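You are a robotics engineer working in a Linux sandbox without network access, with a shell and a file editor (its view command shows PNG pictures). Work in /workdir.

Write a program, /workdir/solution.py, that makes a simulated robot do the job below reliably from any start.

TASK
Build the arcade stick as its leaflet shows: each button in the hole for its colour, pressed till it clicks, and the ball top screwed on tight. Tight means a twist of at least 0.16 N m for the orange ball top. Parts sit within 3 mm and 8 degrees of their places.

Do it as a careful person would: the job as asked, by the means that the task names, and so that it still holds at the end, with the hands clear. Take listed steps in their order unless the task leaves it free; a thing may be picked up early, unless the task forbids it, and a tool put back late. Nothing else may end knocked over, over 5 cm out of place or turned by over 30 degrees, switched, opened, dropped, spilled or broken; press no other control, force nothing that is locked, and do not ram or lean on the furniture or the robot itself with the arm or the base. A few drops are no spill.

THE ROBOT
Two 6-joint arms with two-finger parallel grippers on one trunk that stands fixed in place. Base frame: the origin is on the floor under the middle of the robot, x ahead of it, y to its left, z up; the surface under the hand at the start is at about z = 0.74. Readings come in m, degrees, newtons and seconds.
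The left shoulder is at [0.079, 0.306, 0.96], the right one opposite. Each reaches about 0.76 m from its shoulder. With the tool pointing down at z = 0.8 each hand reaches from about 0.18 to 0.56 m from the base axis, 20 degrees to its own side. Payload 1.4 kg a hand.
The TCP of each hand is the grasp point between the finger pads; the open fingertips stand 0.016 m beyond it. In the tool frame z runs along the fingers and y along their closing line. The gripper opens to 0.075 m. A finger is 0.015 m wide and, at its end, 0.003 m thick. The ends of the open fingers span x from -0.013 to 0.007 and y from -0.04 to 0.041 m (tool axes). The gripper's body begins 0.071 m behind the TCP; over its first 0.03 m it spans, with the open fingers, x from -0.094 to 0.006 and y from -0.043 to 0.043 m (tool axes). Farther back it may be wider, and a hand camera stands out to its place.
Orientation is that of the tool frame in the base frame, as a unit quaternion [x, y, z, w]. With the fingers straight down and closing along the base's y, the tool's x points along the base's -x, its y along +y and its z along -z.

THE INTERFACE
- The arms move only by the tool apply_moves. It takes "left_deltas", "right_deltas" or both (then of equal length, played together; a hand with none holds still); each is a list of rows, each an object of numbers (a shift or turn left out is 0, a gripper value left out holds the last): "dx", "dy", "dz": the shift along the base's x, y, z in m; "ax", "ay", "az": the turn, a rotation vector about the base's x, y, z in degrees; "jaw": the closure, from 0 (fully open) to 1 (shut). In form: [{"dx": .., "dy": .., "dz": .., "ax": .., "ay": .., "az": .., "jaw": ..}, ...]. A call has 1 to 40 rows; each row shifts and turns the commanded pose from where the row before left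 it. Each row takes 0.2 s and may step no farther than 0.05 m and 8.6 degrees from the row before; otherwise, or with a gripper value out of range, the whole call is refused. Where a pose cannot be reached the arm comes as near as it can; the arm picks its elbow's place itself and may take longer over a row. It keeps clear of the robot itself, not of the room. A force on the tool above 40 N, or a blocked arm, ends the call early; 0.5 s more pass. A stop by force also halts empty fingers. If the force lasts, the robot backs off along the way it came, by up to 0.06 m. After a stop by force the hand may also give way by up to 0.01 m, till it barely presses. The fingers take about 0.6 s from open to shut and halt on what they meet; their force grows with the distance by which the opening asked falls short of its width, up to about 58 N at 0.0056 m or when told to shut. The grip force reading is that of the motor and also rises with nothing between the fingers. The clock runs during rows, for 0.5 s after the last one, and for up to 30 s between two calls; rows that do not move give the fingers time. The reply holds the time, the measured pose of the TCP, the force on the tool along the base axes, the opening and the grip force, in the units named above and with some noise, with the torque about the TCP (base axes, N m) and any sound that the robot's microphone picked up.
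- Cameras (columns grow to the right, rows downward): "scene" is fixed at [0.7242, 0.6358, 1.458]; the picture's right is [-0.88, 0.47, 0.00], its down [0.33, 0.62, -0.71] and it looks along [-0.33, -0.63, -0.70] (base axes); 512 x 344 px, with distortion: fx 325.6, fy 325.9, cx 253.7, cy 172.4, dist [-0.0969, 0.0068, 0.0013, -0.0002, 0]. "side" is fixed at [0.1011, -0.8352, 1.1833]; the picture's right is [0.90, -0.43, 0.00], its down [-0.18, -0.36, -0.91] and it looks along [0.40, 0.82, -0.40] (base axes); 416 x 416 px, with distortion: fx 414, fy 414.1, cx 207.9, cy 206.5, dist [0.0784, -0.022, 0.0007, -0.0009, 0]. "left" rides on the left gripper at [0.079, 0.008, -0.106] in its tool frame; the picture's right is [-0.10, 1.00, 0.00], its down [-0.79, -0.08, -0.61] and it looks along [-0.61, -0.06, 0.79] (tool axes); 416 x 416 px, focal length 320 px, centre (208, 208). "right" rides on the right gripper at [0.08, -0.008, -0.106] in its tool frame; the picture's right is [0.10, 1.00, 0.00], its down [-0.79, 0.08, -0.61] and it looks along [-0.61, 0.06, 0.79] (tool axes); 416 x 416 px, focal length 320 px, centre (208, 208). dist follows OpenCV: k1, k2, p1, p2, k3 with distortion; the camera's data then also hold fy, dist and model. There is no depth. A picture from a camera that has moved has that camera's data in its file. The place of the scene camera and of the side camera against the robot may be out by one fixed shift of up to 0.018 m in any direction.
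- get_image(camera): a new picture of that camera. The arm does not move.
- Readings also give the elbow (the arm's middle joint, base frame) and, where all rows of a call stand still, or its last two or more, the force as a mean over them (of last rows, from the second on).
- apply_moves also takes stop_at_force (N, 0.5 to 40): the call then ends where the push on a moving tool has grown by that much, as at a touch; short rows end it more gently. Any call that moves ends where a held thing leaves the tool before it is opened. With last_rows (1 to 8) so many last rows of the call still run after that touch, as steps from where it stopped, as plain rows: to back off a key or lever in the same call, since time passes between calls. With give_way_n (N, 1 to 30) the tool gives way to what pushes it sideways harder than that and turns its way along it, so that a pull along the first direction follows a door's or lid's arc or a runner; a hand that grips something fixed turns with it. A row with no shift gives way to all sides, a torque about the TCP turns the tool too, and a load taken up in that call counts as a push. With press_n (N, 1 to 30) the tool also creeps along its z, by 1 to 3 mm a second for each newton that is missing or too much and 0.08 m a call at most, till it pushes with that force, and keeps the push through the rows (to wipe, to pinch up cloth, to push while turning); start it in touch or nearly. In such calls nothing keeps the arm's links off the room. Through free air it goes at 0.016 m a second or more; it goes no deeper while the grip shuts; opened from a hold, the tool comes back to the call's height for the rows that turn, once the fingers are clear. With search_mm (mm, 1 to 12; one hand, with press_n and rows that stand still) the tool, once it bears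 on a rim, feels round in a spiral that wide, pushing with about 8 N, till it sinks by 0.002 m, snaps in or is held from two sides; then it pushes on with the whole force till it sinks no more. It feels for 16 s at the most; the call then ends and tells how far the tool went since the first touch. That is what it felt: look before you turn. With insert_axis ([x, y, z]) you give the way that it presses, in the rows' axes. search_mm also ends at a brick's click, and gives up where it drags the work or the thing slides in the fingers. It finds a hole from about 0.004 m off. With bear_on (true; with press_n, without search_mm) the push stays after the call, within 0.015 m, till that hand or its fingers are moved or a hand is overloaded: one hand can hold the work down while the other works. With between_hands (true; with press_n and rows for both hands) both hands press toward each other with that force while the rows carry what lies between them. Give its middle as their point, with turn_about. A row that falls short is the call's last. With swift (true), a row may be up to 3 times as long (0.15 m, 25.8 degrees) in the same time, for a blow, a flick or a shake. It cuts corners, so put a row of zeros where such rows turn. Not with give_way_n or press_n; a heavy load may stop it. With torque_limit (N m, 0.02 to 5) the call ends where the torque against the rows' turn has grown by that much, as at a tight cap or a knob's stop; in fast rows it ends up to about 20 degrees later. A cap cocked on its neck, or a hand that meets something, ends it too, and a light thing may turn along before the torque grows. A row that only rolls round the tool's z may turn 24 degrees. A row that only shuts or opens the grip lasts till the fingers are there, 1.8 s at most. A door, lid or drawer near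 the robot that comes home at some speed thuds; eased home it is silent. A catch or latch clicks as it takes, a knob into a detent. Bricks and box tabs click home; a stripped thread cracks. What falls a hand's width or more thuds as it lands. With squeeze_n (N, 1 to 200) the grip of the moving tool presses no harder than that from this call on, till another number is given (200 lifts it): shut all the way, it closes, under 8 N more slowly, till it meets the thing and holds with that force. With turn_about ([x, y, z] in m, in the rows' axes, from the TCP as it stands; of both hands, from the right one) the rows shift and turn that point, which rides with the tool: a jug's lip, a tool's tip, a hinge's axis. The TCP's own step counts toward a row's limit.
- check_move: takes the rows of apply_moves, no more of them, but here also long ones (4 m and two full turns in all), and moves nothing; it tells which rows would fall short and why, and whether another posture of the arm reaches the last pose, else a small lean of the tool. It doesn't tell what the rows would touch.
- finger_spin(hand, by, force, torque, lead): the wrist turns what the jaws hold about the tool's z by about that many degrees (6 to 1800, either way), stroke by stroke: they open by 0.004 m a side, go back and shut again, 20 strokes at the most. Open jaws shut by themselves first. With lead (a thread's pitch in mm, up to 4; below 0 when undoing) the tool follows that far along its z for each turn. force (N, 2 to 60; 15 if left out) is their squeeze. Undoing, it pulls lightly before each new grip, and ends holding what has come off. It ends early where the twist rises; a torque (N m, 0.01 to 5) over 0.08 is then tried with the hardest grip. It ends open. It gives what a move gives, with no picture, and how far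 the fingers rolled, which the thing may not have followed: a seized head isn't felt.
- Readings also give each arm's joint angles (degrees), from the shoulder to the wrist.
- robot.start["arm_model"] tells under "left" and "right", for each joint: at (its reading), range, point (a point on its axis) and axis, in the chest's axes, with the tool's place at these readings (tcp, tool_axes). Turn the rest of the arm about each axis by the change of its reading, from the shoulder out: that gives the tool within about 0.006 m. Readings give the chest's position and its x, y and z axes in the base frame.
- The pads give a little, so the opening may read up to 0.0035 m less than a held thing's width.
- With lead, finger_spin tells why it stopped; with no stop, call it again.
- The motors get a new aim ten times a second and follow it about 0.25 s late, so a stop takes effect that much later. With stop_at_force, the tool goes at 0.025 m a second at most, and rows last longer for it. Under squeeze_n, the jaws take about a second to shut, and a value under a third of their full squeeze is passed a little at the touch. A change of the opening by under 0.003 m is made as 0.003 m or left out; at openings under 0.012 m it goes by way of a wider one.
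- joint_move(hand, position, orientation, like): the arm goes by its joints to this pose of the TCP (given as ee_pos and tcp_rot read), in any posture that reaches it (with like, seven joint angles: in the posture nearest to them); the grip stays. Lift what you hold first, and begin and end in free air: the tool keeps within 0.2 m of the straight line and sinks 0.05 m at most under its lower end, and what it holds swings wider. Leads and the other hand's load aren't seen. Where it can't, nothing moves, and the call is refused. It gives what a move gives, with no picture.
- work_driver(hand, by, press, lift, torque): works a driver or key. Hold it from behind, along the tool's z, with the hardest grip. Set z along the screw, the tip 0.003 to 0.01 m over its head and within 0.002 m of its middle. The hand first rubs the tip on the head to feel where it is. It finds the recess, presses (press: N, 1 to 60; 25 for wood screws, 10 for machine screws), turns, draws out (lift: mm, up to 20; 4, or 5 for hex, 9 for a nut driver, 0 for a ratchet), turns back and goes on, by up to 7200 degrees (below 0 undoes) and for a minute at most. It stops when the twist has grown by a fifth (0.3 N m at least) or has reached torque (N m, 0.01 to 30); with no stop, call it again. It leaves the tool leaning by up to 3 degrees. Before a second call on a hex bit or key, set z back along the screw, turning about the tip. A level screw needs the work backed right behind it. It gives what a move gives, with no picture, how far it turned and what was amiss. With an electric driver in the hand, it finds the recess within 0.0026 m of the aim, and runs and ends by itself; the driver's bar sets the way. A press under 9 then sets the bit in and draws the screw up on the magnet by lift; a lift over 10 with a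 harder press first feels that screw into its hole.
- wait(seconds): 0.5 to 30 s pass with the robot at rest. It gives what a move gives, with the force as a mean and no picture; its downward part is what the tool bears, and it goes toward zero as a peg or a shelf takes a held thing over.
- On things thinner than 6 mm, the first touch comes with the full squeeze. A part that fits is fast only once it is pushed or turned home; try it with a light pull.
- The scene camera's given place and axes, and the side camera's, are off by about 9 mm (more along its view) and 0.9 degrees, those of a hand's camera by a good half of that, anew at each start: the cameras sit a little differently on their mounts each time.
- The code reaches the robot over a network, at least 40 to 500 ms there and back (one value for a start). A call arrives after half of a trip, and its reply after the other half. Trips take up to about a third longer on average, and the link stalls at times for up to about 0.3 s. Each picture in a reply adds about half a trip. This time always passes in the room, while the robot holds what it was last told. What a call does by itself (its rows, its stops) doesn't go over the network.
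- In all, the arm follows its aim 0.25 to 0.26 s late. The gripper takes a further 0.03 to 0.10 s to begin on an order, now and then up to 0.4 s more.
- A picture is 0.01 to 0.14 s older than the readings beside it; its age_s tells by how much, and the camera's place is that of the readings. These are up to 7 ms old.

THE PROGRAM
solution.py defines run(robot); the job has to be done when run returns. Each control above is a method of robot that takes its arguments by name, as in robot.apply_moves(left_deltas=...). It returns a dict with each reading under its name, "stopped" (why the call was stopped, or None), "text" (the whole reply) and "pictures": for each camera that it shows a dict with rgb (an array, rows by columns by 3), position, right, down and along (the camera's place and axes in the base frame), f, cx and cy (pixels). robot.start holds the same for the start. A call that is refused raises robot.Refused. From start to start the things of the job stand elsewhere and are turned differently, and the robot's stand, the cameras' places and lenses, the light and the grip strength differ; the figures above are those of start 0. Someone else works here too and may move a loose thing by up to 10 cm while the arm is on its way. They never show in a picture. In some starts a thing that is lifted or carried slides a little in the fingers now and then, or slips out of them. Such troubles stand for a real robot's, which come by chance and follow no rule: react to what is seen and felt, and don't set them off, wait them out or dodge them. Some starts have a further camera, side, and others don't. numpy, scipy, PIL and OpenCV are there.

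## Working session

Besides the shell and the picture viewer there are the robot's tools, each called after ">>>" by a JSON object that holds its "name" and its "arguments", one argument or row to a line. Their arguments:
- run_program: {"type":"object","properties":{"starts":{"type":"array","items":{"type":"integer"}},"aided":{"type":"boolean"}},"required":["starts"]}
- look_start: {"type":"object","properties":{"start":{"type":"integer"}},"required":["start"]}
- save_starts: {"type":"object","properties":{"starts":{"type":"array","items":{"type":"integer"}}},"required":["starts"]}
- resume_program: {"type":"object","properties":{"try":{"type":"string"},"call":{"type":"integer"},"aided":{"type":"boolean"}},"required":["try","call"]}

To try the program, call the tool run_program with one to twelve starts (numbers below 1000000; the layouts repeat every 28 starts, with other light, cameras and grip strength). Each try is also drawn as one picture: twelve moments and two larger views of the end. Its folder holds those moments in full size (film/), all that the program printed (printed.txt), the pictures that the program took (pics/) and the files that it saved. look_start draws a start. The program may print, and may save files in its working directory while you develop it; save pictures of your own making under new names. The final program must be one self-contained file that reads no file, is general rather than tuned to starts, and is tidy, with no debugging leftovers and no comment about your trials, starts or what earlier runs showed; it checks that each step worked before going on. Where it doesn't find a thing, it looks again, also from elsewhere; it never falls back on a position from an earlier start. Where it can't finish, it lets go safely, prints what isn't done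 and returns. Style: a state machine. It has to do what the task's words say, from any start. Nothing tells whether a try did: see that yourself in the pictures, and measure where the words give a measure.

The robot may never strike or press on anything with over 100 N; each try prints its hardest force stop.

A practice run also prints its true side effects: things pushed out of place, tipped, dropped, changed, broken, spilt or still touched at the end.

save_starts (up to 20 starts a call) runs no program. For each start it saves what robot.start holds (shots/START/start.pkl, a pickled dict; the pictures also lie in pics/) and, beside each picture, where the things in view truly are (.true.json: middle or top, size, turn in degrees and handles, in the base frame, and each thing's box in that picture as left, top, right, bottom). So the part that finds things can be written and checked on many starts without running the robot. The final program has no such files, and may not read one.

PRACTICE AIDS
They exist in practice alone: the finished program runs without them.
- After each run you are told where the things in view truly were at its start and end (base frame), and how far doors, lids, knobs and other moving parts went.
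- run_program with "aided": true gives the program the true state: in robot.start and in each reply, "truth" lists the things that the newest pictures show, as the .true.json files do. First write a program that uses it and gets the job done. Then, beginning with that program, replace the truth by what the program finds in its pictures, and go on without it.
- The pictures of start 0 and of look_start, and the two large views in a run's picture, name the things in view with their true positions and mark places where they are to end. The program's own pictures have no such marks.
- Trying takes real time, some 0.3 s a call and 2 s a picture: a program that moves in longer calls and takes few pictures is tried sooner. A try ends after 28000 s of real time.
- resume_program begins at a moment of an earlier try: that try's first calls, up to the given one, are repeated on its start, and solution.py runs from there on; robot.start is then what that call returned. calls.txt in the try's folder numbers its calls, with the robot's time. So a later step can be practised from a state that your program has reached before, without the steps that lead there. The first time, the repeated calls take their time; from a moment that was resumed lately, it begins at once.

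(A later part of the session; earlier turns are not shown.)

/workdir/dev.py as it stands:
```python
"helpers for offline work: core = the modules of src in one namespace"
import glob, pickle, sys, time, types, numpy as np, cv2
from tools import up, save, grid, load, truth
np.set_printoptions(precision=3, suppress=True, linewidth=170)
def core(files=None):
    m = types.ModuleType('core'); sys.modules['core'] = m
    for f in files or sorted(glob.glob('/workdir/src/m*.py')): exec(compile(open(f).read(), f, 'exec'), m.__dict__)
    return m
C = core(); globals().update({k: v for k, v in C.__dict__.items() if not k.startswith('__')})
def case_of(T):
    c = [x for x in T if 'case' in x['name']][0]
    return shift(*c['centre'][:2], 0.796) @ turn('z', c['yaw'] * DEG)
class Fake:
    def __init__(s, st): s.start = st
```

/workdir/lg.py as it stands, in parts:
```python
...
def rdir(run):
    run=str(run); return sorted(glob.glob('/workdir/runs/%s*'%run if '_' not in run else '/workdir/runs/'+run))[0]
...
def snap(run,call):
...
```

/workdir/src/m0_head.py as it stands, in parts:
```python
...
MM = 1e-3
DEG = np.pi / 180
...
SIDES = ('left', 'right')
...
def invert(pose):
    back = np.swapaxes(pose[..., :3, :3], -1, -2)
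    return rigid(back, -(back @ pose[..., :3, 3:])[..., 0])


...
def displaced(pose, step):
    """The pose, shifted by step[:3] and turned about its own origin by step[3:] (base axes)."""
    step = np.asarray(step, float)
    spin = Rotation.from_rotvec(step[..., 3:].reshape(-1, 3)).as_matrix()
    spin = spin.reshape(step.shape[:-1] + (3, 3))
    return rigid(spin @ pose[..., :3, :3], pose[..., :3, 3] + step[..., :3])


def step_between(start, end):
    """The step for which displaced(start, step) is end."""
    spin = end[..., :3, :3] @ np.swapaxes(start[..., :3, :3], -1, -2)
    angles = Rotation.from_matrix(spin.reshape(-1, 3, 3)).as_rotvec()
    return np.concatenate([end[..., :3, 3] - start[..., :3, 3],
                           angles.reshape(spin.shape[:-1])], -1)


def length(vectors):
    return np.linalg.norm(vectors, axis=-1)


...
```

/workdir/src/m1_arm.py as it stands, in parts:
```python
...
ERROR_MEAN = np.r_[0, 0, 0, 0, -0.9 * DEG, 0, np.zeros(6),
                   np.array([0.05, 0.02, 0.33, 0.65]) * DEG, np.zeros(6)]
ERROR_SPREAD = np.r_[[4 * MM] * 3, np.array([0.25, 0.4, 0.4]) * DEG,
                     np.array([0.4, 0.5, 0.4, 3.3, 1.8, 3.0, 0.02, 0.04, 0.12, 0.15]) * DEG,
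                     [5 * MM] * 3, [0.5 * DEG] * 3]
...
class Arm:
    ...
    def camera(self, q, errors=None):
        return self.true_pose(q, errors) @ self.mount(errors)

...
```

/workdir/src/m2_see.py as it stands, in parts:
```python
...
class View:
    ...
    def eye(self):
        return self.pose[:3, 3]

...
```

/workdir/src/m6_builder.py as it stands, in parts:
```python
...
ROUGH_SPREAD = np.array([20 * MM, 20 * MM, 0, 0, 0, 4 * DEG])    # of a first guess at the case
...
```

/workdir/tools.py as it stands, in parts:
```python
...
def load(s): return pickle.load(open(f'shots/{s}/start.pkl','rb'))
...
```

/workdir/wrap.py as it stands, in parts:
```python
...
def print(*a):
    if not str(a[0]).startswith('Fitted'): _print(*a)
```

```bash
cd /workdir && cat t119.py && cat lg.py | head -150
```

```text
from lg import *
for run in sys.argv[1:]:
    S=pickle.load(open(rdir(run)+'/snaps.pkl','rb')); b=snap(run,min(k[0] for k in S if k[1]=='choose'))
    for h in b.hands:
        a=h.arm; e=a.errors
        print(run,a.side[0],'base',(e[:3]*1e3).round(1),(e[3:6]/DEG).round(2),'offs',(e[OFFSETS]/DEG).round(1),'give',(e[GIVE]/DEG).round(2),'mount',(e[16:19]*1e3).round(1),(e[19:]/DEG).round(2),'n',len(a.misfits),'mis %.1f %.1f last %.1f'%(np.median(a.misfits),a.misfits.max(),a.misfits[-1]),a.finger_fit is not None)
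from dev import *
import json
SHARED = STEPS + [BIG_BUTTON, SMALL_BUTTON, COVER, WASHER, BALL, REST, BIG_BUTTON.head, SMALL_BUTTON.head, BOARD]
def rdir(run):
    run=str(run); return sorted(glob.glob('/workdir/runs/%s*'%run if '_' not in run else '/workdir/runs/'+run))[0]
def log(run): return pickle.load(open(rdir(run)+'/log.pkl','rb'))
def extra(r): return [l.split('; the commanded')[0] for l in r['text'].split('\n') if not l.startswith(('clock','left_','right_','chest')) and 'joints allow' not in l]
import functools,os
@functools.cache
def picmap(run):
    F=sorted((f for f in glob.glob(rdir(run)+'/pics/*.png') if not os.path.basename(f).startswith('000')),key=lambda f:int(os.path.basename(f).split('_')[0]))
    N=[int(l.split()[0]) for l in open(rdir(run)+'/calls.txt') if 'get_image' in l]
    return dict(zip(N[::-1],F[::-1]))
def picture(run,i):
    f=picmap(run)[i]; return dict(json.load(open(f[:-3]+'json')),rgb=cv2.imread(f)[...,::-1].copy())
def pics(run,idx,k=1,crop=None,cols=4,name='v/a.png',gamma=0.7):
    ims=[]
    for i in idx:
        im=picture(run,i)['rgb']
        if crop: im=im[crop[1]:crop[3],crop[0]:crop[2]]
        im=(255*(up(im,k)/255.).clip(0,1)**gamma).astype(np.uint8); cv2.putText(im,str(i),(4,16),0,0.6,(255,255,0),2); ims.append(im)
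    save(name,grid(ims,cols))
class FakeArm:
    def __init__(s,m): s.m=m
    def mount(s): return s.m
def fits(run,a=0,b=10**6):
    F=[d for d in pickle.load(open(rdir(run)+'/fits.pkl','rb')) if a<=d['i']<=b]; P={}
    for d in F:
        P.setdefault(d['i'],None); P[d['i']]=P[d['i']] or picture(run,d['i'])
        v=View(P[d['i']]); v.pose=d['pose']; v.opening=d['opening']; v.arm=FakeArm(invert(d['tool'])@d['pose'])
        v.hide((carry(d['tool'],p) for p in hand_pieces(v.opening)),1); d['view']=v; d['shape']=SHARED[d['shape']]
    return F
def draw(v,shape,pose,size=300,txt='',half=None,dots=True):
    P=v.project(carry(pose,shape.hull())).clip(0,415); c=(P.min(0)+P.max(0))/2; half=half or max((P.max(0)-P.min(0)).max()*0.75,12); k=size/2/half
    M=np.array([[k,0,size/2-k*c[0]],[0,k,size/2-k*c[1]]]); im=cv2.warpAffine(v.rgb,M,(size,size),flags=cv2.INTER_CUBIC)
    im=(255*(im/max(np.percentile(im,98),1)).clip(0,1)**0.7).astype(np.uint8)
    if dots:
      for u in seen_edges(v,shape,pose)[1]: cv2.circle(im,tuple(np.rint((M@np.r_[u,1])*8).astype(int)),8,(255,0,255),-1,shift=3)
    im=np.ascontiguousarray(im[::-1,::-1]); cv2.putText(im,txt,(3,14),0,0.45,(0,255,255),1); return im
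def showfits(F,size=220,cols=7,name='v/a.png',**k):
    save(name,grid([draw(d['view'],d['shape'],d['seen'],size,'%d %s s%.2f u%.1f'%(d['i'],d['state'][:4],d['score'],d['surprise']),**k) for d in F],cols))
import io
class Up(pickle.Unpickler):
    def persistent_load(s,k): return s.link if k=='link' else getattr(C,k) if isinstance(k,str) else SHARED[k]
def thaw(b,link): u=Up(io.BytesIO(b)); u.link=link; return u.load()
def snap(run,call):
    "the builder at the last snapshot at or before the call"
    S=pickle.load(open(rdir(run)+'/snaps.pkl','rb')); L=log(run); link=Link(Fake(L[0][2]))
    key=[k for k in S if k[0]!='terrain' and k[0]<=call][-1]
    for x in L[1:key[0]+1]: link.state.update(x[2])
    b=Builder.__new__(Builder); b.__dict__.update(thaw(S[key],link))
    if b.bench.terrain is not None: b.bench.terrain=thaw(S['terrain',b.bench.terrain],link); t=b.bench.terrain; t.bounds=np.r_[MAP_CORNER,TABLE]+np.outer([0,2*CELL],t.field.shape)
    if b.bench.rack is not None and b.bench.rack.ndim==1: b.bench.rack=shift(*b.bench.rack)
    for h in b.hands:
        h.arm.chain=Chain(L[0][2],h.arm.side); h.arm.__dict__.setdefault('gains',np.ones(3)); h.arm.__dict__.setdefault('picture_offset',np.zeros(3)); h.__dict__.setdefault('target',None)
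    b.L,b.run_name=L,run; return b
def resnap(run,call):
    "a snapshot with the arms calibrated anew"
    S=pickle.load(open(rdir(run)+'/snaps.pkl','rb')); a=snap(run,min(k[0] for k in S if k[1]=='choose')); b=snap(run,call)
    for h,g in zip(a.hands,b.hands):
        h.arm.calibrate(a.bench.case,ROUGH_SPREAD*1e-3); g.arm.errors,g.arm.error_spread=h.arm.errors,h.arm.error_spread
    return b
def view_at(b,i):
    side=b.L[i][1]['camera']
    for x in b.L[1:i]: b.link.state.update(x[2])
    v=View(picture(b.run_name,i),b.hands[SIDES.index(side)].arm); v.n=i; return v
if __name__=='__main__':
    cmd,run,a,b=sys.argv[1],sys.argv[2],int(sys.argv[3]),int(sys.argv[4])
    if cmd=='fits':
        F=fits(run,a,b); best={}
        for d in F:
            if d['i'] not in best or d['score']>best[d['i']]['score']: best[d['i']]=d
        showfits(F if len(F)<=14 else list(best.values())[:28])
    if cmd=='pics': pics(run,[i for i in range(a,b+1) if i in picmap(run)][:12])
    if cmd=='calls':
        L=log(run); off=int(sys.argv[5]) if len(sys.argv)>5 else 0
        for i in range(a,b+1):
            n,k,r=L[i-off]
            if n=='apply_moves':
                h='left' if 'left_deltas' in k else 'right'; rows=k[h+'_deltas']
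                print(i,h[0],len(rows),'d',np.round([1e3*sum(x[c] for x in rows) for c in ('dx','dy','dz')],1),'jaw %.2f'%rows[0]['jaw'] if 'jaw' in rows[0] else '','p',np.round(np.array(r.get(h+'_ee_pos',0))*1e3,1),'F',r.get(h+'_wrist_force'),'Tz',r.get(h+'_ft_torque',[0]*3)[2],'w %.1f'%(1e3*r.get(h+'_gripper_width',0)),*extra(r))
            else: print(i,n,*extra(r)[:1]*(n!='get_image'))
```

```bash
cd /workdir && grep -n "calibrat\|finger_fit\|sightings" src/m*.py | grep -v "^src/m1_arm" ; cat src/m4_bench.py
```

```text
src/m0_head.py:3:The program is a state machine (see Builder). It finds the case, calibrates the arms against
src/m6_builder.py:96:                if not view.arm.calibrated:
src/m6_builder.py:107:            return self.calibrate
src/m6_builder.py:109:            return self.calibrate
src/m6_builder.py:113:    def calibrate(self):
src/m6_builder.py:117:            close = list(self.use(arm).views_of(rough[:3, 3], 0.2, 3 if arm.calibrated else 7))
src/m6_builder.py:119:            if arm.calibrated:
src/m6_builder.py:121:            spread = ROUGH_SPREAD * (1e-3 if any(other.calibrated for other in self.arms) else 1)
src/m6_builder.py:122:            arm.sightings, arm.finger_fit = [], fit_fingers(arm, close + earlier[::4])
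src/m6_builder.py:125:                doubt = ROUGH_DOUBT / (1 + len(arm.sightings)) ** 2
src/m6_builder.py:128:                    arm.sightings.append(sighting)
src/m6_builder.py:129:                    self.bench.case = arm.calibrate(rough, spread)
src/m6_builder.py:130:            if not arm.calibrated:
src/m6_builder.py:131:                raise Setback(f'the {arm.side} arm cannot be calibrated')


# ---------------------------------------------------------------------------------------------
# The job, and what is known about the things on the table

@dataclass
class Step:
    """A step of the leaflet. Heights are those of the part's foot above the case's top."""
    name: str
    shape: Shape
    place: np.ndarray
    home: float
    rims: tuple            # the heights at which the part has to slip into or over something
    release: float         # the height at which it is let go
    care: float            # how much a leaning tool is to be avoided
    leeway: float = 0.0    # how far it stays short of home till it is pressed or screwed

    def seat(self, case, height=None):
        return case @ shift(*self.place, self.home if height is None else height)


def button_step(colour, shape, place):
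    return Step(f'{colour} button', shape, place, -21 * MM, (0.0,), -10 * MM, 1.0, MM)


SHAFT_TIP, SHAFT_SHOULDER = 42 * MM, 32 * MM
STEPS = (
    [button_step(*step) for step in zip(('white', 'purple'), [SMALL_BUTTON] * 2, SMALL_HOLES)]
    + [button_step(colour, BIG_BUTTON, place) for colour, place in zip(
        ('red', 'yellow', 'green', 'blue', 'green', 'blue', 'red', 'yellow'), BIG_HOLES)]
    + [Step('shaft cover', COVER, STICK, 0.0, (SHAFT_TIP, SHAFT_SHOULDER), 12 * MM, 4.0),
       Step('dust washer', WASHER, STICK, 0.0, (COVER.height,), 12 * MM, 4.0),
       Step('ball top', BALL, STICK, SHAFT_SHOULDER, (SHAFT_TIP,), 36 * MM, 4.0, 5 * MM),
       Step('palm rest', REST, PEGS.mean(0), 0.0, (6 * MM,), 0.0, 2.0)])
SHAPES = {step.name: step.shape for step in STEPS}


@dataclass(eq=False)
class Part:
    name: str
    shape: Shape
    guess: Guess
    studied: bool = False      # whether it has been looked at from close by where it lies

    @property
    def place(self):
        return carry(self.guess.pose, self.shape.middle[None])[0]


ARM_BASES = np.array([(0.06, 0.3), (0.06, -0.3)])
PLATFORM = block(np.eye(4), (-0.11, -0.43, 0.80), (0.168, 0.43, 0.877))
ROBOT_BODY = ([PLATFORM, drum(shift(-0.08), 0.05, 0.87, 1.6)]
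              + [drum(shift(*base), 0.068, 0.87, 1.0) for base in ARM_BASES])


class Bench:
    """The case, the parts fitted to it, the loose parts and whatever else is in the way."""

    def __init__(self):
        self.case, self.fitted, self.loose = None, [], []
        self.terrain = self.rack = None       # the rack is the washer's pose on its rails

    @property
    def steps(self):
        """The steps that are still to do."""
        return STEPS[len(self.fitted):]

    def missing(self):
        """The names of the parts that are needed and whose places are not known."""
        needed = Counter(step.name for step in self.steps)
        return list((needed - Counter(part.name for part in self.loose)).elements())

    def with_case(self, case):
        other = copy.copy(self)
        other.case = case
        return other

    def on_case(self):
        """Solids of what stands on the case."""
        solids = [drum(self.case @ shift(*STICK), 4.5 * MM, 0, SHAFT_TIP)]
        solids += [drum(self.case @ shift(*peg), 4 * MM, 0, 8 * MM) for peg in PEGS]
        return solids + [solid for step in self.fitted
                         for solid in step.shape.solids(step.seat(self.case))]

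    def case_solid(self):
        return block(self.case, np.r_[-CASE_HALF, -CASE_HEIGHT], np.r_[CASE_HALF, 0])

    def things(self, without=None):
        """Solids of the things of the job."""
        solids = [solid for part in self.loose if part is not without
                  for solid in part.shape.solids(part.guess.pose)]
        return solids if self.case is None else solids + [self.case_solid()] + self.on_case()

    def solids(self, without=None):
        return self.things(without) + ROBOT_BODY + [self.terrain] * (self.terrain is not None)
```

```bash
cd /workdir && OMP_NUM_THREADS=1 python3 t119.py $(ls runs | grep -E "^0(48|50)_") 2>&1 | cut -c1-220
```

```text
048_start168 l base [-3.2 -1.2  0.4] [ 0.24 -1.3   0.24] offs [-0.2  0.1 -0.1  1.4 -0.8 -4. ] give [0.06 0.01 0.31 0.67] mount [0.4 4.6 2. ] [ 0.24 -0.15 -0.2 ] n 11 mis 1.2 1.8 last 1.8 True
048_start168 r base [-0.3 -0.1 -0.4] [ 0.12 -0.56  0.02] offs [-0.  -0.1 -0.3 -0.3  0.1 -1.5] give [ 0.05 -0.    0.36  0.68] mount [ 0.2 -1.4 -3.9] [ 0.07 -0.04  0.17] n 14 mis 1.3 1.8 last 1.8 True
048_start169 l base [ 0.1 -1.2 -0.3] [ 0.13 -1.14  0.24] offs [-0.2  0.3  0.2  0.6 -1.3 -0.6] give [0.05 0.03 0.34 0.65] mount [-2.  -3.3  4.9] [ 0.17  0.04 -0.02] n 12 mis 1.6 2.0 last 1.0 True
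048_start169 r base [ 0.6 -1.  -0.8] [ 0.15 -1.16  0.06] offs [-0.1  0.3  0.2 -1.4 -0.7  1.1] give [0.05 0.04 0.54 0.62] mount [ 4.8 -0.7 -4. ] [ 0.18 -0.11  0.56] n 13 mis 1.2 2.6 last 1.8 True
048_start176 l base [ 3.3 -0.3  0.1] [ 0.26 -0.91 -0.06] offs [ 0.1 -0.2  0.1 -2.3 -0.9  1.9] give [0.06 0.02 0.32 0.69] mount [ 3.6  3.6 -7.9] [ 0.36 -0.25 -0.32] n 11 mis 1.3 1.9 last 1.5 True
048_start176 r base [-0.1  0.5  0.1] [ 0.06 -1.    0.02] offs [-0.  -0.   0.   3.4 -1.  -0.8] give [0.05 0.02 0.5  0.66] mount [ 4.5 -0.2 -4.5] [-0.25  0.34  0.38] n 13 mis 1.4 2.1 last 1.5 True
048_start182 l base [-4.9 -0.7  0.3] [ 0.17 -1.21  0.55] offs [-0.5 -0.1 -0.   3.2 -0.8  0. ] give [0.06 0.02 0.34 0.69] mount [ 1.4 -3.1 -5.6] [ 0.36 -0.18 -0.04] n 11 mis 1.5 2.5 last 1.2 True
048_start182 r base [2.2 2.1 0.4] [-0.1  -0.84 -0.04] offs [ 0.  -0.1 -0.1  4.5  1.9 -2.5] give [0.04 0.05 0.53 0.62] mount [ 1.8 -2.9  2. ] [-0.08  0.35  0.07] n 15 mis 1.6 2.7 last 2.6 True
048_start185 l base [-4.9 -1.   0.9] [ 0.06 -1.08  0.15] offs [-0.1 -0.   0.3 -2.8 -0.2 -1.7] give [0.06 0.04 0.31 0.6 ] mount [ 2.8 -4.1 -6.3] [ 0.17 -0.39 -0.03] n 11 mis 1.5 2.9 last 1.7 True
048_start185 r base [-0.2 -0.3 -0. ] [-0.14 -0.53  0.01] offs [-0.  -0.4 -0.   0.   1.1 -0.9] give [0.05 0.04 0.48 0.57] mount [-7.3  1.4  2.4] [-0.14  0.18 -0.16] n 12 mis 1.6 4.7 last 1.2 True
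048_start190 l base [ 2.8  2.1 -0.1] [-0.08 -0.76 -0.31] offs [ 0.3  0.1  0.1 -3.1  1.   1.6] give [0.05 0.02 0.33 0.62] mount [  2.7   2.3 -13.8] [-0.1  -0.34 -0.48] n 11 mis 1.4 1.8 last 1.5 True
048_start190 r base [ 1.3  0.2 -0. ] [-0.08 -1.04  0.02] offs [-0.   0.3  0.   1.6 -1.6  0.1] give [0.05 0.03 0.52 0.6 ] mount [-0.8 -5.6  2.9] [-0.31  0.17 -0.27] n 14 mis 1.5 2.2 last 2.2 True
048_start192 l base [-4.1 -0.2 -0.1] [ 0.03 -1.62  0.27] offs [-0.3 -0.1  0.3 -0.8 -0.  -2.4] give [0.07 0.04 0.35 0.64] mount [-1.1 -5.1  5.5] [ 0.05  0.12 -0.2 ] n 11 mis 1.1 2.0 last 1.1 True
048_start192 r base [1.8 0.9 0.1] [-0.34 -1.22 -0.02] offs [ 0.   0.1  0.2 -1.5  1.9 -2.4] give [0.06 0.02 0.32 0.7 ] mount [ 3.1 -1.1 -4.6] [0.16 0.26 0.18] n 14 mis 1.4 1.7 last 1.5 True
048_start193 l base [ 7.3  0.4 -0.5] [ 0.07 -1.03 -0.19] offs [ 0.2  0.1  0.  -1.5 -0.5 -0.4] give [0.05 0.01 0.37 0.72] mount [ 1.5  1.9 -5.2] [ 0.12 -0.06 -0.17] n 11 mis 1.6 1.8 last 1.6 True
048_start193 r base [ 0.7 -0.1  2.2] [-0.13 -0.77  0.12] offs [-0.1 -0.1  0.2  4.2 -2.6 -3.7] give [0.04 0.01 0.37 0.66] mount [ 1.2 -3.  -0.2] [0.21 0.09 0.  ] n 12 mis 1.5 2.1 last 1.4 True
048_start195 l base [-0.9 -0.2  0.8] [ 0.15 -1.01  0.2 ] offs [-0.2  0.1 -0.1  4.9  0.8 -1.3] give [0.05 0.   0.29 0.67] mount [0.2 2.9 7.2] [-0.1   0.12  0.57] n 10 mis 1.4 2.4 last 1.5 True
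048_start195 r base [-0.5  0.2 -0. ] [ 0.07 -0.5   0.03] offs [-0.  -0.5  0.2  1.9 -1.  -3.2] give [0.06 0.05 0.44 0.72] mount [-8.1  3.7  3.9] [-0.27 -0.02 -0.11] n 15 mis 1.6 2.7 last 1.3 True
048_start205 l base [ 2.7 -0.7  0.2] [ 0.09 -0.97  0.1 ] offs [-0.1 -0.3  0.2  1.3 -0.5 -0.6] give [0.06 0.03 0.32 0.67] mount [-0.4 -2.5  3.6] [-0.05 -0.09 -0.09] n 11 mis 1.2 1.5 last 1.2 True
048_start205 r base [2.2 0.5 0.2] [-0.02 -0.87 -0.07] offs [ 0.1 -0.  -0.  -1.   0.4  2.1] give [0.05 0.02 0.28 0.65] mount [-3.5  2.7 -1.8] [-0.37  0.13  0.55] n 14 mis 1.3 2.1 last 1.3 True
048_start206 l base [-5.9 -2.6 -0.2] [ 0.22 -1.31  0.7 ] offs [-0.7  0.2  0.4 -1.  -3.6  0.9] give [0.06 0.03 0.28 0.67] mount [ 8.3  5.4 -3.1] [-0.16  0.13 -0.2 ] n 11 mis 1.4 2.1 last 2.1 True
048_start206 r base [ 1.   0.4 -0.8] [-0.02 -0.57 -0.01] offs [ 0.  -0.  -0.2 -1.   2.5 -4.2] give [0.05 0.02 0.55 0.62] mount [-0.6  3.7 -4.3] [ 0.03 -0.15 -0.29] n 14 mis 1.2 1.9 last 1.3 True
048_start209 l base [0.6 1.4 0.1] [ 0.   -1.04 -0.07] offs [ 0.1  0.1  0.4  1.1  0.1 -0.1] give [0.05 0.04 0.38 0.68] mount [-2.3 -3.1  7.9] [ 0.4 -0.  -0.2] n 11 mis 1.5 2.6 last 1.5 True
048_start209 r base [ 2.8  1.2 -4. ] [ 0.12 -0.71 -0.07] offs [ 0.1 -0.1 -0.3  3.3  0.2  2.1] give [0.05 0.03 0.59 0.76] mount [  9.   -2.2 -12.6] [-0.26  0.3   0.32] n 13 mis 1.8 10.0 last 10.0 True
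050_start211 l base [-0.3 -0.3 -0. ] [-0.09 -1.03  0.  ] offs [-0.   0.3 -0.  -0.5  0.6  1.2] give [0.05 0.03 0.6  0.68] mount [-6.   3.8  3.8] [-0.2   0.33  0.24] n 14 mis 1.7 2.3 last 1.2 True
050_start211 r base [ 1.1 -2.  -0.9] [-0.07 -0.51  0.04] offs [-0.  -0.1 -0.1  2.4  0.6  1.6] give [0.06 0.02 0.31 0.65] mount [ 0.1  1.5 -2.5] [0.27 0.23 0.1 ] n 9 mis 1.4 2.1 last 1.2 True
050_start212 l base [-1.8 -0.4 -0.3] [-0.23 -0.66 -0.38] offs [ 0.4 -0.3  0.2  1.5  2.6 -0.9] give [0.05 0.02 0.33 0.71] mount [-3.7 -7.6  0.3] [-0.21 -0.27  0.27] n 11 mis 1.4 1.8 last 0.9 True
050_start212 r base [-1.1 -1.3 -0.1] [-0.09 -0.97  0.09] offs [-0.1  0.2  0.1  0.4 -0.  -2. ] give [0.05 0.03 0.43 0.67] mount [-2.2  4.2 11.9] [ 0.47 -0.31 -0.2 ] n 13 mis 1.6 1.8 last 0.9 True
050_start214 l base [ 0.1 -0.3 -0.4] [-0.11 -0.89  0.03] offs [-0.   0.2 -0.2 -0.2  0.5 -3. ] give [0.06 0.04 0.53 0.63] mount [ 2.2  5.8 -0.1] [-0.54  0.37  0.29] n 13 mis 1.6 2.9 last 2.0 True
050_start214 r base [-0.4 -1.5  0.1] [ 0.08 -0.85  0.07] offs [-0.1 -0.1  0.  -3.6 -0.4  4.3] give [0.06 0.04 0.43 0.66] mount [ 4.   0.8 10. ] [-0.08 -0.59  0.3 ] n 12 mis 1.8 3.1 last 1.8 True
050_start215 l base [ 4.4 -0.5  0.2] [ 0.06 -1.16 -0.12] offs [ 0.1  0.2  0.3  1.1 -0.8  2.7] give [0.04 0.02 0.36 0.59] mount [ 0.4  5.7 -1.3] [ 0.48 -0.18 -0.43] n 10 mis 1.5 2.3 last 2.3 True
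050_start215 r base [-0.2  0.2 -0.1] [ 0.22 -0.35 -0.06] offs [ 0.1 -0.5 -0.1 -0.3 -2.3  5.8] give [0.05 0.02 0.32 0.62] mount [ 3.2  0.2 -1.4] [-0.43 -0.17 -0.39] n 12 mis 1.4 2.7 last 1.2 True
050_start216 l base [ 0.5  1.7 -0.9] [-0.16 -0.98 -0.07] offs [ 0.1  0.1 -0.  -1.3  1.  -1.8] give [0.06 0.03 0.38 0.59] mount [-1.7  0.6  0.1] [-0.27  0.02 -0.58] n 11 mis 1.6 2.6 last 1.2 True
050_start216 r base [ 3.3  1.4 -0.7] [-0.18 -0.13 -0.07] offs [ 0.1 -0.5 -0.3 -1.9  1.3 -2.3] give [0.04 0.03 0.56 0.75] mount [-3.7 -5.2 -0.7] [-0.69  0.11  0.26] n 14 mis 1.6 3.9 last 2.1 True
050_start217 l base [ 0.3 -0.  -0.3] [ 0.03 -1.03 -0.03] offs [ 0.   0.3  0.1 -1.9  1.1  1.7] give [0.05 0.03 0.63 0.71] mount [ 4.1 -1.  -4.2] [ 0.13 -0.2  -0.05] n 15 mis 1.4 2.5 last 1.2 True
050_start217 r base [ 1.9  0.1 -0.8] [ 0.02 -0.95 -0.01] offs [ 0.  -0.8  0.3 -1.2  0.6  2.1] give [0.06 0.04 0.28 0.66] mount [ 4.8 -4.4  7.3] [ 0.36  0.08 -0.05] n 9 mis 2.1 3.4 last 1.8 True
050_start222 l base [-0.7  1.  -1.2] [-0.02 -1.21 -0.12] offs [ 0.1 -0.  -0.1  0.8  1.2 -3.5] give [0.07 0.02 0.35 0.75] mount [10.3  1.7 -8.7] [ 0.01 -0.23 -0.25] n 11 mis 1.6 3.0 last 3.0 True
050_start222 r base [ 6.1 -0.1 -6.8] [-0.29 -1.15 -0.05] offs [ 0.   0.2 -0.2 -3.1  1.3  2.3] give [0.05 0.   0.48 0.74] mount [  8.4   2.4 -19.5] [0.3  0.05 0.03] n 14 mis 1.6 28.6 last 28.6 True
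050_start226 l base [-0.3 -0.3 -0. ] [ 0.07 -0.94 -0.06] offs [ 0.1 -0.2  0.3 -0.1  1.4  2.8] give [0.05 0.03 0.39 0.7 ] mount [-9.2  2.4  7.7] [-0.44  0.11 -0.17] n 12 mis 1.4 2.4 last 1.4 True
050_start226 r base [1.3 0.4 0.8] [-0.17 -1.38  0.07] offs [-0.   0.2  0.1  4.2  1.4 -4.5] give [0.06 0.02 0.43 0.63] mount [-6.5  5.3  3.9] [ 0.22 -0.5   0.15] n 11 mis 1.7 2.2 last 0.9 True
050_start227 l base [-1.7 -1.3 -0.2] [ 0.08 -0.94  0.22] offs [-0.2 -0.2  0.1 -0.1 -1.2  0.6] give [0.06 0.03 0.35 0.65] mount [ 1.2 -3.8  3.1] [-0.14  0.55  0.17] n 11 mis 1.3 2.4 last 1.1 True
050_start227 r base [ 1.1  0.3 -0.2] [ 0.06 -1.18  0.02] offs [-0.   0.1 -0.4  1.9  0.7 -1.3] give [0.06 0.01 0.53 0.59] mount [  5.6  -4.2 -10. ] [-0.17  0.46  0.31] n 14 mis 1.7 2.2 last 1.8 True
050_start228 l base [-7.3 -1.6  0.7] [ 0.14 -1.07  0.47] offs [-0.5 -0.2  0.2 -3.2 -0.5  2. ] give [0.07 0.03 0.31 0.7 ] mount [ 4.8 -8.7 -7. ] [-0.28 -0.15  0.25] n 11 mis 1.3 2.0 last 0.8 True
050_start228 r base [ 0.3  0.1 -0.4] [ 0.08 -1.22 -0.03] offs [ 0.   0.5 -0.1  2.3  3.2  2.8] give [0.04 0.02 0.62 0.5 ] mount [-0.8  0.5  7.9] [ 0.59  0.16 -0.1 ] n 14 mis 1.6 2.8 last 2.1 True
050_start229 l base [ 0.3 -1.  -0.1] [ 0.13 -0.88  0.05] offs [-0.  -0.3 -0.   1.2 -0.4 -0.4] give [0.06 0.02 0.32 0.66] mount [3.7 0.2 5.4] [ 0.17 -0.   -0.04] n 11 mis 1.3 1.6 last 1.6 True
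050_start229 r base [-0.6 -0.9  0.4] [-0.22 -0.54  0.04] offs [-0.  -0.3 -0.1  3.9 -0.5  0.8] give [0.04 0.03 0.51 0.72] mount [4.4 4.2 4.2] [-0.03  0.08 -0.04] n 15 mis 1.6 2.8 last 1.2 True
050_start233 l base [ 0.9 -0.7  0.1] [ 0.14 -0.87  0.05] offs [-0.1 -0.2  0.1  1.4 -0.4 -0.6] give [0.06 0.03 0.35 0.68] mount [ 0.3 -0.9 -2. ] [0.33 0.05 0.01] n 11 mis 1.1 1.6 last 1.2 True
050_start233 r base [ 0.5  0.3 -0.2] [ 0.02 -0.81 -0.04] offs [ 0.  -0.1 -0.1 -1.   0.4  2.2] give [0.05 0.01 0.35 0.64] mount [1.3 1.4 4.7] [ 0.38 -0.2  -0.15] n 14 mis 1.4 2.2 last 1.5 True
```

```bash
cd /workdir && sed -n 1,175p src/m6_builder.py; grep -n "def fit_fingers" -A48 src/m2*.py; cat t120.py
```

```text
# ---------------------------------------------------------------------------------------------
# The state machine

ROUGH_SPREAD = np.array([20 * MM, 20 * MM, 0, 0, 0, 4 * DEG])    # of a first guess at the case
ROUGH_DOUBT = columns(*ROUGH_SPREAD)
MOST_SETBACKS = 9          # in one step
AWKWARD = 9                # the cost of a hold from which on it may pay to slide the case
MOST_SLIDES = 3            # in one step
MOST_SHIFT, MOST_SWING = 41 * MM, 18 * DEG      # of the case, from where it stood


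def levelled(case):
    return shift(*case[:2, 3], TABLE + CASE_HEIGHT) @ turn('z', bearing(case[:3, 0]))


def most_typical(fits):
    """Of several fits to one part, the one that the others bear out best."""
    axes = np.array([carry(fit.pose, np.outer([0, 30 * MM], UP)).ravel() for fit in fits])
    return fits[(length(axes[:, None] - axes) @ [fit.score ** 2 for fit in fits]).argmin()]


class Builder:
    """Each state is a method that returns the next state."""

    def __init__(self, robot):
        self.link, self.bench = Link(robot), Bench()
        self.hands = [Hand(Arm(self.link, side), self.bench) for side in SIDES]
        self.hand = self.hands[0]          # the one at work
        self.views, self.surveys = [], 0
        self.home = None                   # where the case stood before it was slid
        self.part = self.transfer = self.focus = None
        self.touched = False               # whether the step's part has been brought to its seat
        self.setbacks, self.insertions, self.slides = Counter(), Counter(), Counter()

    def run(self):
        state = self.look_around
        while state:
            state = self.attempt(state)

    def attempt(self, state):
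        try:
            return state()
        except (Setback, self.link.robot.Refused, ValueError, cv2.error) as setback:
            print(f'Setback: {setback}.')
            self.setbacks[self.progress] += 1
            return self.recover if self.setbacks[self.progress] <= MOST_SETBACKS else self.finish

    @property
    def progress(self):
        return len(self.bench.fitted)

    @property
    def step(self):
        return self.bench.steps[0]

    @property
    def arms(self):
        """The arms, the one at work first."""
        return [hand.arm for hand in sorted(self.hands, key=lambda hand: hand is not self.hand)]

    def use(self, arm):
        """Puts an arm to work, with the other out of its way."""
        for hand in self.hands:
            if hand.arm is not arm:
                hand.park()
        self.hand = next(hand for hand in self.hands if hand.arm is arm)
        return self.hand

    def hand_for(self, place):
        """The hand that is to look at a place."""
        return self.use(min(self.arms, key=lambda arm: length((place - arm.chain.base)[:2])
                            + 0.06 * (arm is not self.hand.arm)))

    # -- getting to know the scene

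    def look_around(self):
        swing = (0, 12, -10)[self.surveys % 3]
        self.views = [view for arm in self.arms for view in self.use(arm).survey(swing)]
        self.surveys += 1
        return self.find_case

    def sees_case(self, pose):
        """Looks closely for the case near a pose, and notes it if the printed rings bear it out."""
        self.bench.case, steps = pose, []
        least_matched, least_share = 180 - 4 * self.progress, 0.7 - 0.012 * self.progress
        for view in self.hand_for(pose[:3, 3]).views_of(pose[:3, 3], 0.27, 4):
            fit = fit_case(view, Guess(pose, ROUGH_DOUBT))
            if fit and fit.matched > least_matched and fit.share > least_share:
                moved = length(carry(fit.pose, RING_MIDDLES) - carry(pose, RING_MIDDLES)).max()
                if self.bench.terrain and moved < 2 * MM:
                    return True
                steps.append(step_between(pose, levelled(fit.pose)))
                self.views.append(view)
                if not view.arm.calibrated:
                    break
        if steps:
            self.bench.case = levelled(displaced(pose, np.median(steps, 0)))
        return bool(steps)

    def find_case(self):
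        self.hand.park()
        fixed = [View(self.link.call('get_image', camera=name)['pictures'][name])
                 for name in ('scene', 'side') if name in self.link.robot.start['pictures']]
        if self.bench.case is not None and self.sees_case(self.bench.case):
            return self.calibrate
        if any(map(self.sees_case, case_candidates(fixed + self.views)[:5])):
            return self.calibrate
        self.bench.case = None
        raise Setback('the case is not to be seen')

    def calibrate(self):
        """Has each arm look at the case from many postures, and fits its errors to what it sees."""
        for arm in self.arms:
            rough, earlier = self.bench.case, [view for view in self.views if view.arm is arm]
            close = list(self.use(arm).views_of(rough[:3, 3], 0.2, 3 if arm.calibrated else 7))
            self.views += close
            if arm.calibrated:
                continue
            spread = ROUGH_SPREAD * (1e-3 if any(other.calibrated for other in self.arms) else 1)
            arm.sightings, arm.finger_fit = [], fit_fingers(arm, close + earlier[::4])
            for view in close + earlier:
                view.relocate()
                doubt = ROUGH_DOUBT / (1 + len(arm.sightings)) ** 2
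                sighting = sight_case(view, Guess(self.bench.case, doubt))
                if sighting:
                    arm.sightings.append(sighting)
                    self.bench.case = arm.calibrate(rough, spread)
            if not arm.calibrated:
                raise Setback(f'the {arm.side} arm cannot be calibrated')
            arm.gains = white_balance(close, self.bench)
        for view in self.views:
            view.relocate()
        return self.take_stock

    def take_stock(self):
        bench = self.bench
        bench.loose, bench.terrain = [], None
        find_parts(self.views, bench, bench.missing(), habit=0.1)
        bench.terrain = Terrain(self.views, bench)
        if bench.rack is None:
            washers = (part.guess.pose for part in bench.loose if part.shape is WASHER)
            bench.rack = next(washers, None)
        return self.choose

    # -- fetching a part

    def choose(self):
        if not self.bench.steps:
            return self.finish
        seat = self.step.seat(self.bench.case)[:3, 3]
        parts = [part for part in self.bench.loose if part.name == self.step.name]
        if not parts:
            self.focus = seat
            raise Setback(f'the {self.step.name} is not to be seen')
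        self.part = min(parts, key=lambda part: length(part.place - seat))
        self.focus = self.part.place
        return self.plan if self.part.studied else self.study

    def study(self):
        """Looks at the part from several sides, to see just how it lies."""
        part, shape = self.part, self.part.shape
        nearest, yaw = 0.14 + shape.hull()[:, 0].max(), bearing(part.guess.pose[:3, 0])
        count = 4 if shape is BALL else 2
        views = list(self.hand_for(part.place).views_of(part.place, nearest, count))
        fit = examine(views, self.bench, shape, part.place[:2], yaw, 0.04, part)
        if fit is None or fit.score < 0.35:
            self.bench.loose.remove(part)
            raise Setback(f'the {part.name} is not where it was seen')
        foot = -part.guess.pose[:3, 2]
        part.guess, part.studied = fit, True
        if shape is WASHER and on_rails(fit.pose):
            self.bench.rack = fit.pose = along_rails(views, fit.pose)
        if shape is REST and shows_underside(views, fit.pose):
src/m2_see.py:329:def fit_fingers(arm, views):
src/m2_see.py-330-    """Measures the camera's pose on the tool from the outline of the fingers."""
src/m2_see.py-331-    for view in views:
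src/m2_see.py-332-        view.pose = arm.given_mount
src/m2_see.py-333-    doubt = transfer(arm.given_mount[:3, 3], np.zeros(3)) * ERROR_SPREAD[MOUNT] * 2
src/m2_see.py-334-    reaches = 20, 14, 8, 5, 3, 2, 2
src/m2_see.py-335-    fits = [fit_model(views, Guess(shift(*start), doubt), find_finger_edges, reaches)
src/m2_see.py-336-            for start in np.vstack([np.zeros(3), np.eye(3), -np.eye(3)]) * 5 * MM]
src/m2_see.py-337-    fit = max(fits, key=lambda fit: fit.matched)
src/m2_see.py-338-    for view in views:
src/m2_see.py-339-        view.relocate()
src/m2_see.py-340-    if fit.share < 0.3:
src/m2_see.py-341-        return None
src/m2_see.py-342-    mount = invert(fit.pose) @ arm.given_mount
src/m2_see.py-343-    doubt = np.c_[fit.doubt * np.sqrt(len(views)), columns(*[0.1 * MM] * 3, 0, 0, 0)]
src/m2_see.py-344-    doubt = transfer(np.zeros(3), mount[:3, 3]) @ doubt
src/m2_see.py-345-    return mount, np.linalg.inv(np.linalg.cholesky(doubt @ doubt.T))
from lg import *
import re
def cal_views(run):
    "for each arm, the views that calibrate gives to fit_fingers"
    T=open(rdir(run)+'/trace.txt').read(); a,e=map(int,re.search(r'(\d+)-(\d+) calibrate',T).groups())
    b=snap(run,e); out={}
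    for side in SIDES:
        idx=[i for i in range(1,e+1) if b.L[i][0]=='get_image' and b.L[i][1]['camera']==side]
        close=[i for i in idx if i>a]; early=[i for i in idx if i<=a]
        out[side]=([view_at(b,i) for i in close+early[::4]])
    return b,out
def starts(arm,views):
    for view in views: view.pose=arm.given_mount
    doubt=transfer(arm.given_mount[:3,3],np.zeros(3))*ERROR_SPREAD[MOUNT]*2
    return [fit_model(views,Guess(shift(*s),doubt),find_finger_edges,(20,14,8,5,3,2,2)) for s in np.vstack([np.zeros(3),np.eye(3),-np.eye(3)])*5*MM]
if __name__=='__main__':
    b,V=cal_views(sys.argv[1]); arm=b.hands[SIDES.index(sys.argv[2])].arm; views=V[sys.argv[2]]
    F=starts(arm,views)
    for f in F:
        s=step_between(arm.given_mount,invert(f.pose)@arm.given_mount); print(f.matched,f.sought,(s[:3]*1e3).round(1),(s[3:]/DEG).round(2),round(f.surprise,1))
    f=max(F,key=lambda f:f.matched); ims=[]
    local=np.vstack([np.linspace(a,b_,n) for a,b_,n in FINGER_EDGES])
    for v in views[:8]:
        im=(255*(v.raw/255.)**0.7).astype(np.uint8)
        for u in v.project(carry(f.pose,np.vstack(finger_points(local,v.opening)))): cv2.circle(im,tuple(np.rint(u*8).astype(int)),8,(255,0,255),-1,shift=3)
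        ims.append(im[120:])
    save('v/a.png',grid(ims,4))
```

```bash
cd /workdir && cat > t121.py <<'E'
from lg import *
def verbose(self, case, case_spread, tols, x=None):
        q = np.array([s.q for s in self.sightings])
        seen = case @ np.array([s.camera for s in self.sightings])
        weights = np.array([np.linalg.inv(np.linalg.cholesky(s.noise)) for s in self.sightings])
        spread = np.r_[ERROR_SPREAD, case_spread]
        mean = np.r_[ERROR_MEAN, np.zeros(6)]
        def misfits(x):
            x = x * spread + mean
            moved = displaced(case, x[:, None, 22:]) @ invert(case) @ seen
            steps = step_between(moved, self.camera(q, x[:, None, :22]))
            steps = (weights @ steps[..., None])[..., 0]
            mount, weight = self.finger_fit
            fingers = step_between(mount, self.mount(x[:, :22])) @ weight.T
            return np.concatenate([steps, fingers[:, None]], 1)
        x = np.zeros(len(mean))
        for tolerance in tols:
            trials = misfits(x + 1e-3 * np.eye(len(x) + 1, len(x), -1))
            trust = 1 / np.sqrt(1 + (trials[0] ** 2).sum(-1, keepdims=True) / tolerance)
            slope = ((trials[1:] - trials[0]) * trust / 1e-3).reshape(len(x), -1)
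            information = slope @ slope.T + np.eye(len(x))
            e=x*spread+mean
            print(tolerance,length(trials[0]).round(1),'x2 %.1f'%(x@x),(e[:3]*1e3).round(1),(e[16:19]*1e3).round(1))
            x = x - np.linalg.solve(information, slope @ (trials[0] * trust).ravel() + x)
run=sys.argv[1]
S=pickle.load(open(rdir(run)+'/snaps.pkl','rb')); b=snap(run,min(k[0] for k in S if k[1]=='choose'))
a=b.hands[SIDES.index(sys.argv[2])].arm
m,w=a.finger_fit; s=step_between(a.given_mount,m); print('finger',(s[:3]*1e3).round(1),(s[3:]/DEG).round(2), 'sd',np.sqrt(np.diag(np.linalg.inv(w.T@w)))/np.r_[[MM]*3,[DEG]*3])
np.set_printoptions(linewidth=200)
verbose(a,b.bench.case,ROUGH_SPREAD*1e-3,[1e4,1e4,100,30,30,30,30,30])
print(); verbose(a,b.bench.case,ROUGH_SPREAD*1e-3,[1e8]*6)
E
OMP_NUM_THREADS=1 python3 t121.py 050_start222 right; OMP_NUM_THREADS=1 python3 t121.py 048_start209 right
```

```text
finger [  4.4   1.6 -13.2] [ 0.08 -0.13 -0.25] sd [0.396 1.84  0.381 0.352 0.193 0.592]
10000.0 [53.1 55.7 56.9 73.8 31.1 41.1 76.9 45.3 51.4 43.4 36.6 45.8 48.5 46.9] x2 0.0 [0. 0. 0.] [0. 0. 0.]
10000.0 [ 2.4  4.7  7.6  7.2  5.5  8.2 10.1  2.5  4.9  5.1  3.1  3.3  3.8 11.8] x2 35.6 [ 4.5 -1.1 -6. ] [  5.7   2.6 -16.5]
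100 [ 3.4  4.1  4.8  6.5  4.   7.1  8.6  1.5  2.6  2.1  1.4  1.2  2.9 13.1] x2 41.1 [ 5.6 -0.5 -5.7] [  5.9   2.7 -16.9]
30 [ 2.6  2.7  3.9  5.3  3.2  5.6  7.1  1.3  2.1  1.7  1.1  1.   2.2 17.8] x2 32.0 [ 5.7 -0.4 -6.2] [  6.5   2.7 -18. ]
30 [ 1.6  1.6  3.3  3.4  2.6  3.6  4.5  1.2  1.5  1.3  0.8  1.   1.6 24.8] x2 29.2 [ 5.9 -0.2 -6.7] [  7.6   2.5 -19.2]
30 [ 1.4  1.7  3.2  2.3  2.5  2.8  3.   1.2  1.2  1.2  0.8  1.1  1.4 28.6] x2 29.9 [ 6.1 -0.1 -6.8] [  8.2   2.4 -19.5]
30 [ 1.3  1.9  3.1  2.1  2.4  2.7  2.5  1.3  1.2  1.1  0.8  1.1  1.4 29.9] x2 30.1 [ 6.1 -0.1 -6.8] [  8.4   2.4 -19.5]
30 [ 1.3  1.9  3.1  2.   2.4  2.7  2.4  1.3  1.2  1.1  0.8  1.1  1.4 30.3] x2 30.2 [ 6.1 -0.  -6.8] [  8.4   2.3 -19.5]

100000000.0 [53.1 55.7 56.9 73.8 31.1 41.1 76.9 45.3 51.4 43.4 36.6 45.8 48.5 46.9] x2 0.0 [0. 0. 0.] [0. 0. 0.]
100000000.0 [ 2.5  4.9  7.8  6.6  5.6  7.9  9.3  2.5  4.8  4.9  3.3  3.5  3.9 12.4] x2 40.1 [ 4.8 -1.2 -6.2] [  5.8   2.5 -16.7]
100000000.0 [ 3.4  4.1  4.8  6.5  4.   7.2  8.6  1.5  2.6  2.1  1.4  1.2  2.9 13. ] x2 41.3 [ 5.6 -0.5 -5.7] [  5.9   2.7 -16.9]
100000000.0 [ 3.4  4.1  4.8  6.5  4.   7.2  8.6  1.5  2.6  2.1  1.4  1.2  2.9 13. ] x2 41.4 [ 5.6 -0.5 -5.7] [  5.9   2.8 -16.9]
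100000000.0 [ 3.4  4.1  4.8  6.5  4.   7.2  8.6  1.5  2.6  2.1  1.4  1.2  2.9 13. ] x2 41.4 [ 5.6 -0.6 -5.7] [  5.9   2.8 -16.9]
100000000.0 [ 3.4  4.1  4.8  6.5  4.   7.2  8.6  1.5  2.6  2.1  1.4  1.2  2.9 13. ] x2 41.4 [ 5.6 -0.6 -5.7] [  5.9   2.8 -16.9]
finger [ 7.2 -5.3 -9.5] [-0.81  0.26 -0.88] sd [0.475 1.766 0.401 0.316 0.211 0.597]
10000.0 [51.6 47.2 45.4 38.  60.4 50.2 55.5 18.4 49.5 44.3 54.1 50.3 54.6] x2 0.0 [0. 0. 0.] [0. 0. 0.]
10000.0 [1.5 3.9 3.  2.9 3.  3.8 4.9 1.4 3.4 2.2 1.  1.8 6. ] x2 24.2 [ 2.2  0.4 -3.3] [  8.3  -2.3 -11.3]
100 [1.3 3.6 3.  2.  2.  3.2 4.8 1.9 2.2 2.  0.6 1.7 6.3] x2 24.2 [ 2.5  0.9 -3.3] [  8.4  -2.1 -11.4]
30 [1.2 3.4 2.8 1.8 1.8 3.  4.6 1.9 2.1 2.  0.6 1.6 7.1] x2 22.9 [ 2.5  0.9 -3.5] [  8.5  -2.1 -11.6]
30 [1.1 3.  2.4 1.5 1.4 2.7 4.1 1.8 1.9 1.8 0.7 1.5 8.9] x2 21.0 [ 2.6  1.1 -3.7] [  8.7  -2.2 -12.1]
30 [ 1.   2.7  2.2  1.3  1.2  2.6  3.7  1.7  1.8  1.8  0.7  1.4 10. ] x2 20.5 [ 2.7  1.1 -3.9] [  8.9  -2.2 -12.4]
30 [ 1.   2.5  2.1  1.2  1.   2.6  3.4  1.7  1.8  1.8  0.7  1.4 10.7] x2 20.2 [ 2.8  1.2 -4. ] [  9.   -2.2 -12.6]
30 [ 1.   2.5  2.   1.2  1.   2.6  3.3  1.7  1.7  1.7  0.8  1.3 11.1] x2 20.1 [ 2.8  1.2 -4.1] [  9.1  -2.2 -12.7]

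100000000.0 [51.6 47.2 45.4 38.  60.4 50.2 55.5 18.4 49.5 44.3 54.1 50.3 54.6] x2 0.0 [0. 0. 0.] [0. 0. 0.]
100000000.0 [1.5 3.9 3.  2.9 2.9 3.8 4.9 1.5 3.4 2.3 1.  1.8 5.8] x2 25.3 [ 2.2  0.4 -3.3] [  8.3  -2.3 -11.2]
100000000.0 [1.3 3.6 3.  2.  2.1 3.2 4.8 1.9 2.2 2.  0.6 1.7 6.3] x2 24.3 [ 2.5  0.9 -3.3] [  8.4  -2.1 -11.4]
100000000.0 [1.3 3.6 3.  2.  2.1 3.2 4.8 1.9 2.2 2.  0.6 1.7 6.3] x2 24.3 [ 2.5  0.9 -3.3] [  8.4  -2.1 -11.4]
100000000.0 [1.3 3.6 3.  2.  2.1 3.2 4.8 1.9 2.2 2.  0.6 1.7 6.3] x2 24.3 [ 2.5  0.9 -3.3] [  8.4  -2.1 -11.4]
100000000.0 [1.3 3.6 3.  2.  2.1 3.2 4.8 1.9 2.2 2.  0.6 1.7 6.3] x2 24.3 [ 2.5  0.9 -3.3] [  8.4  -2.1 -11.4]
```

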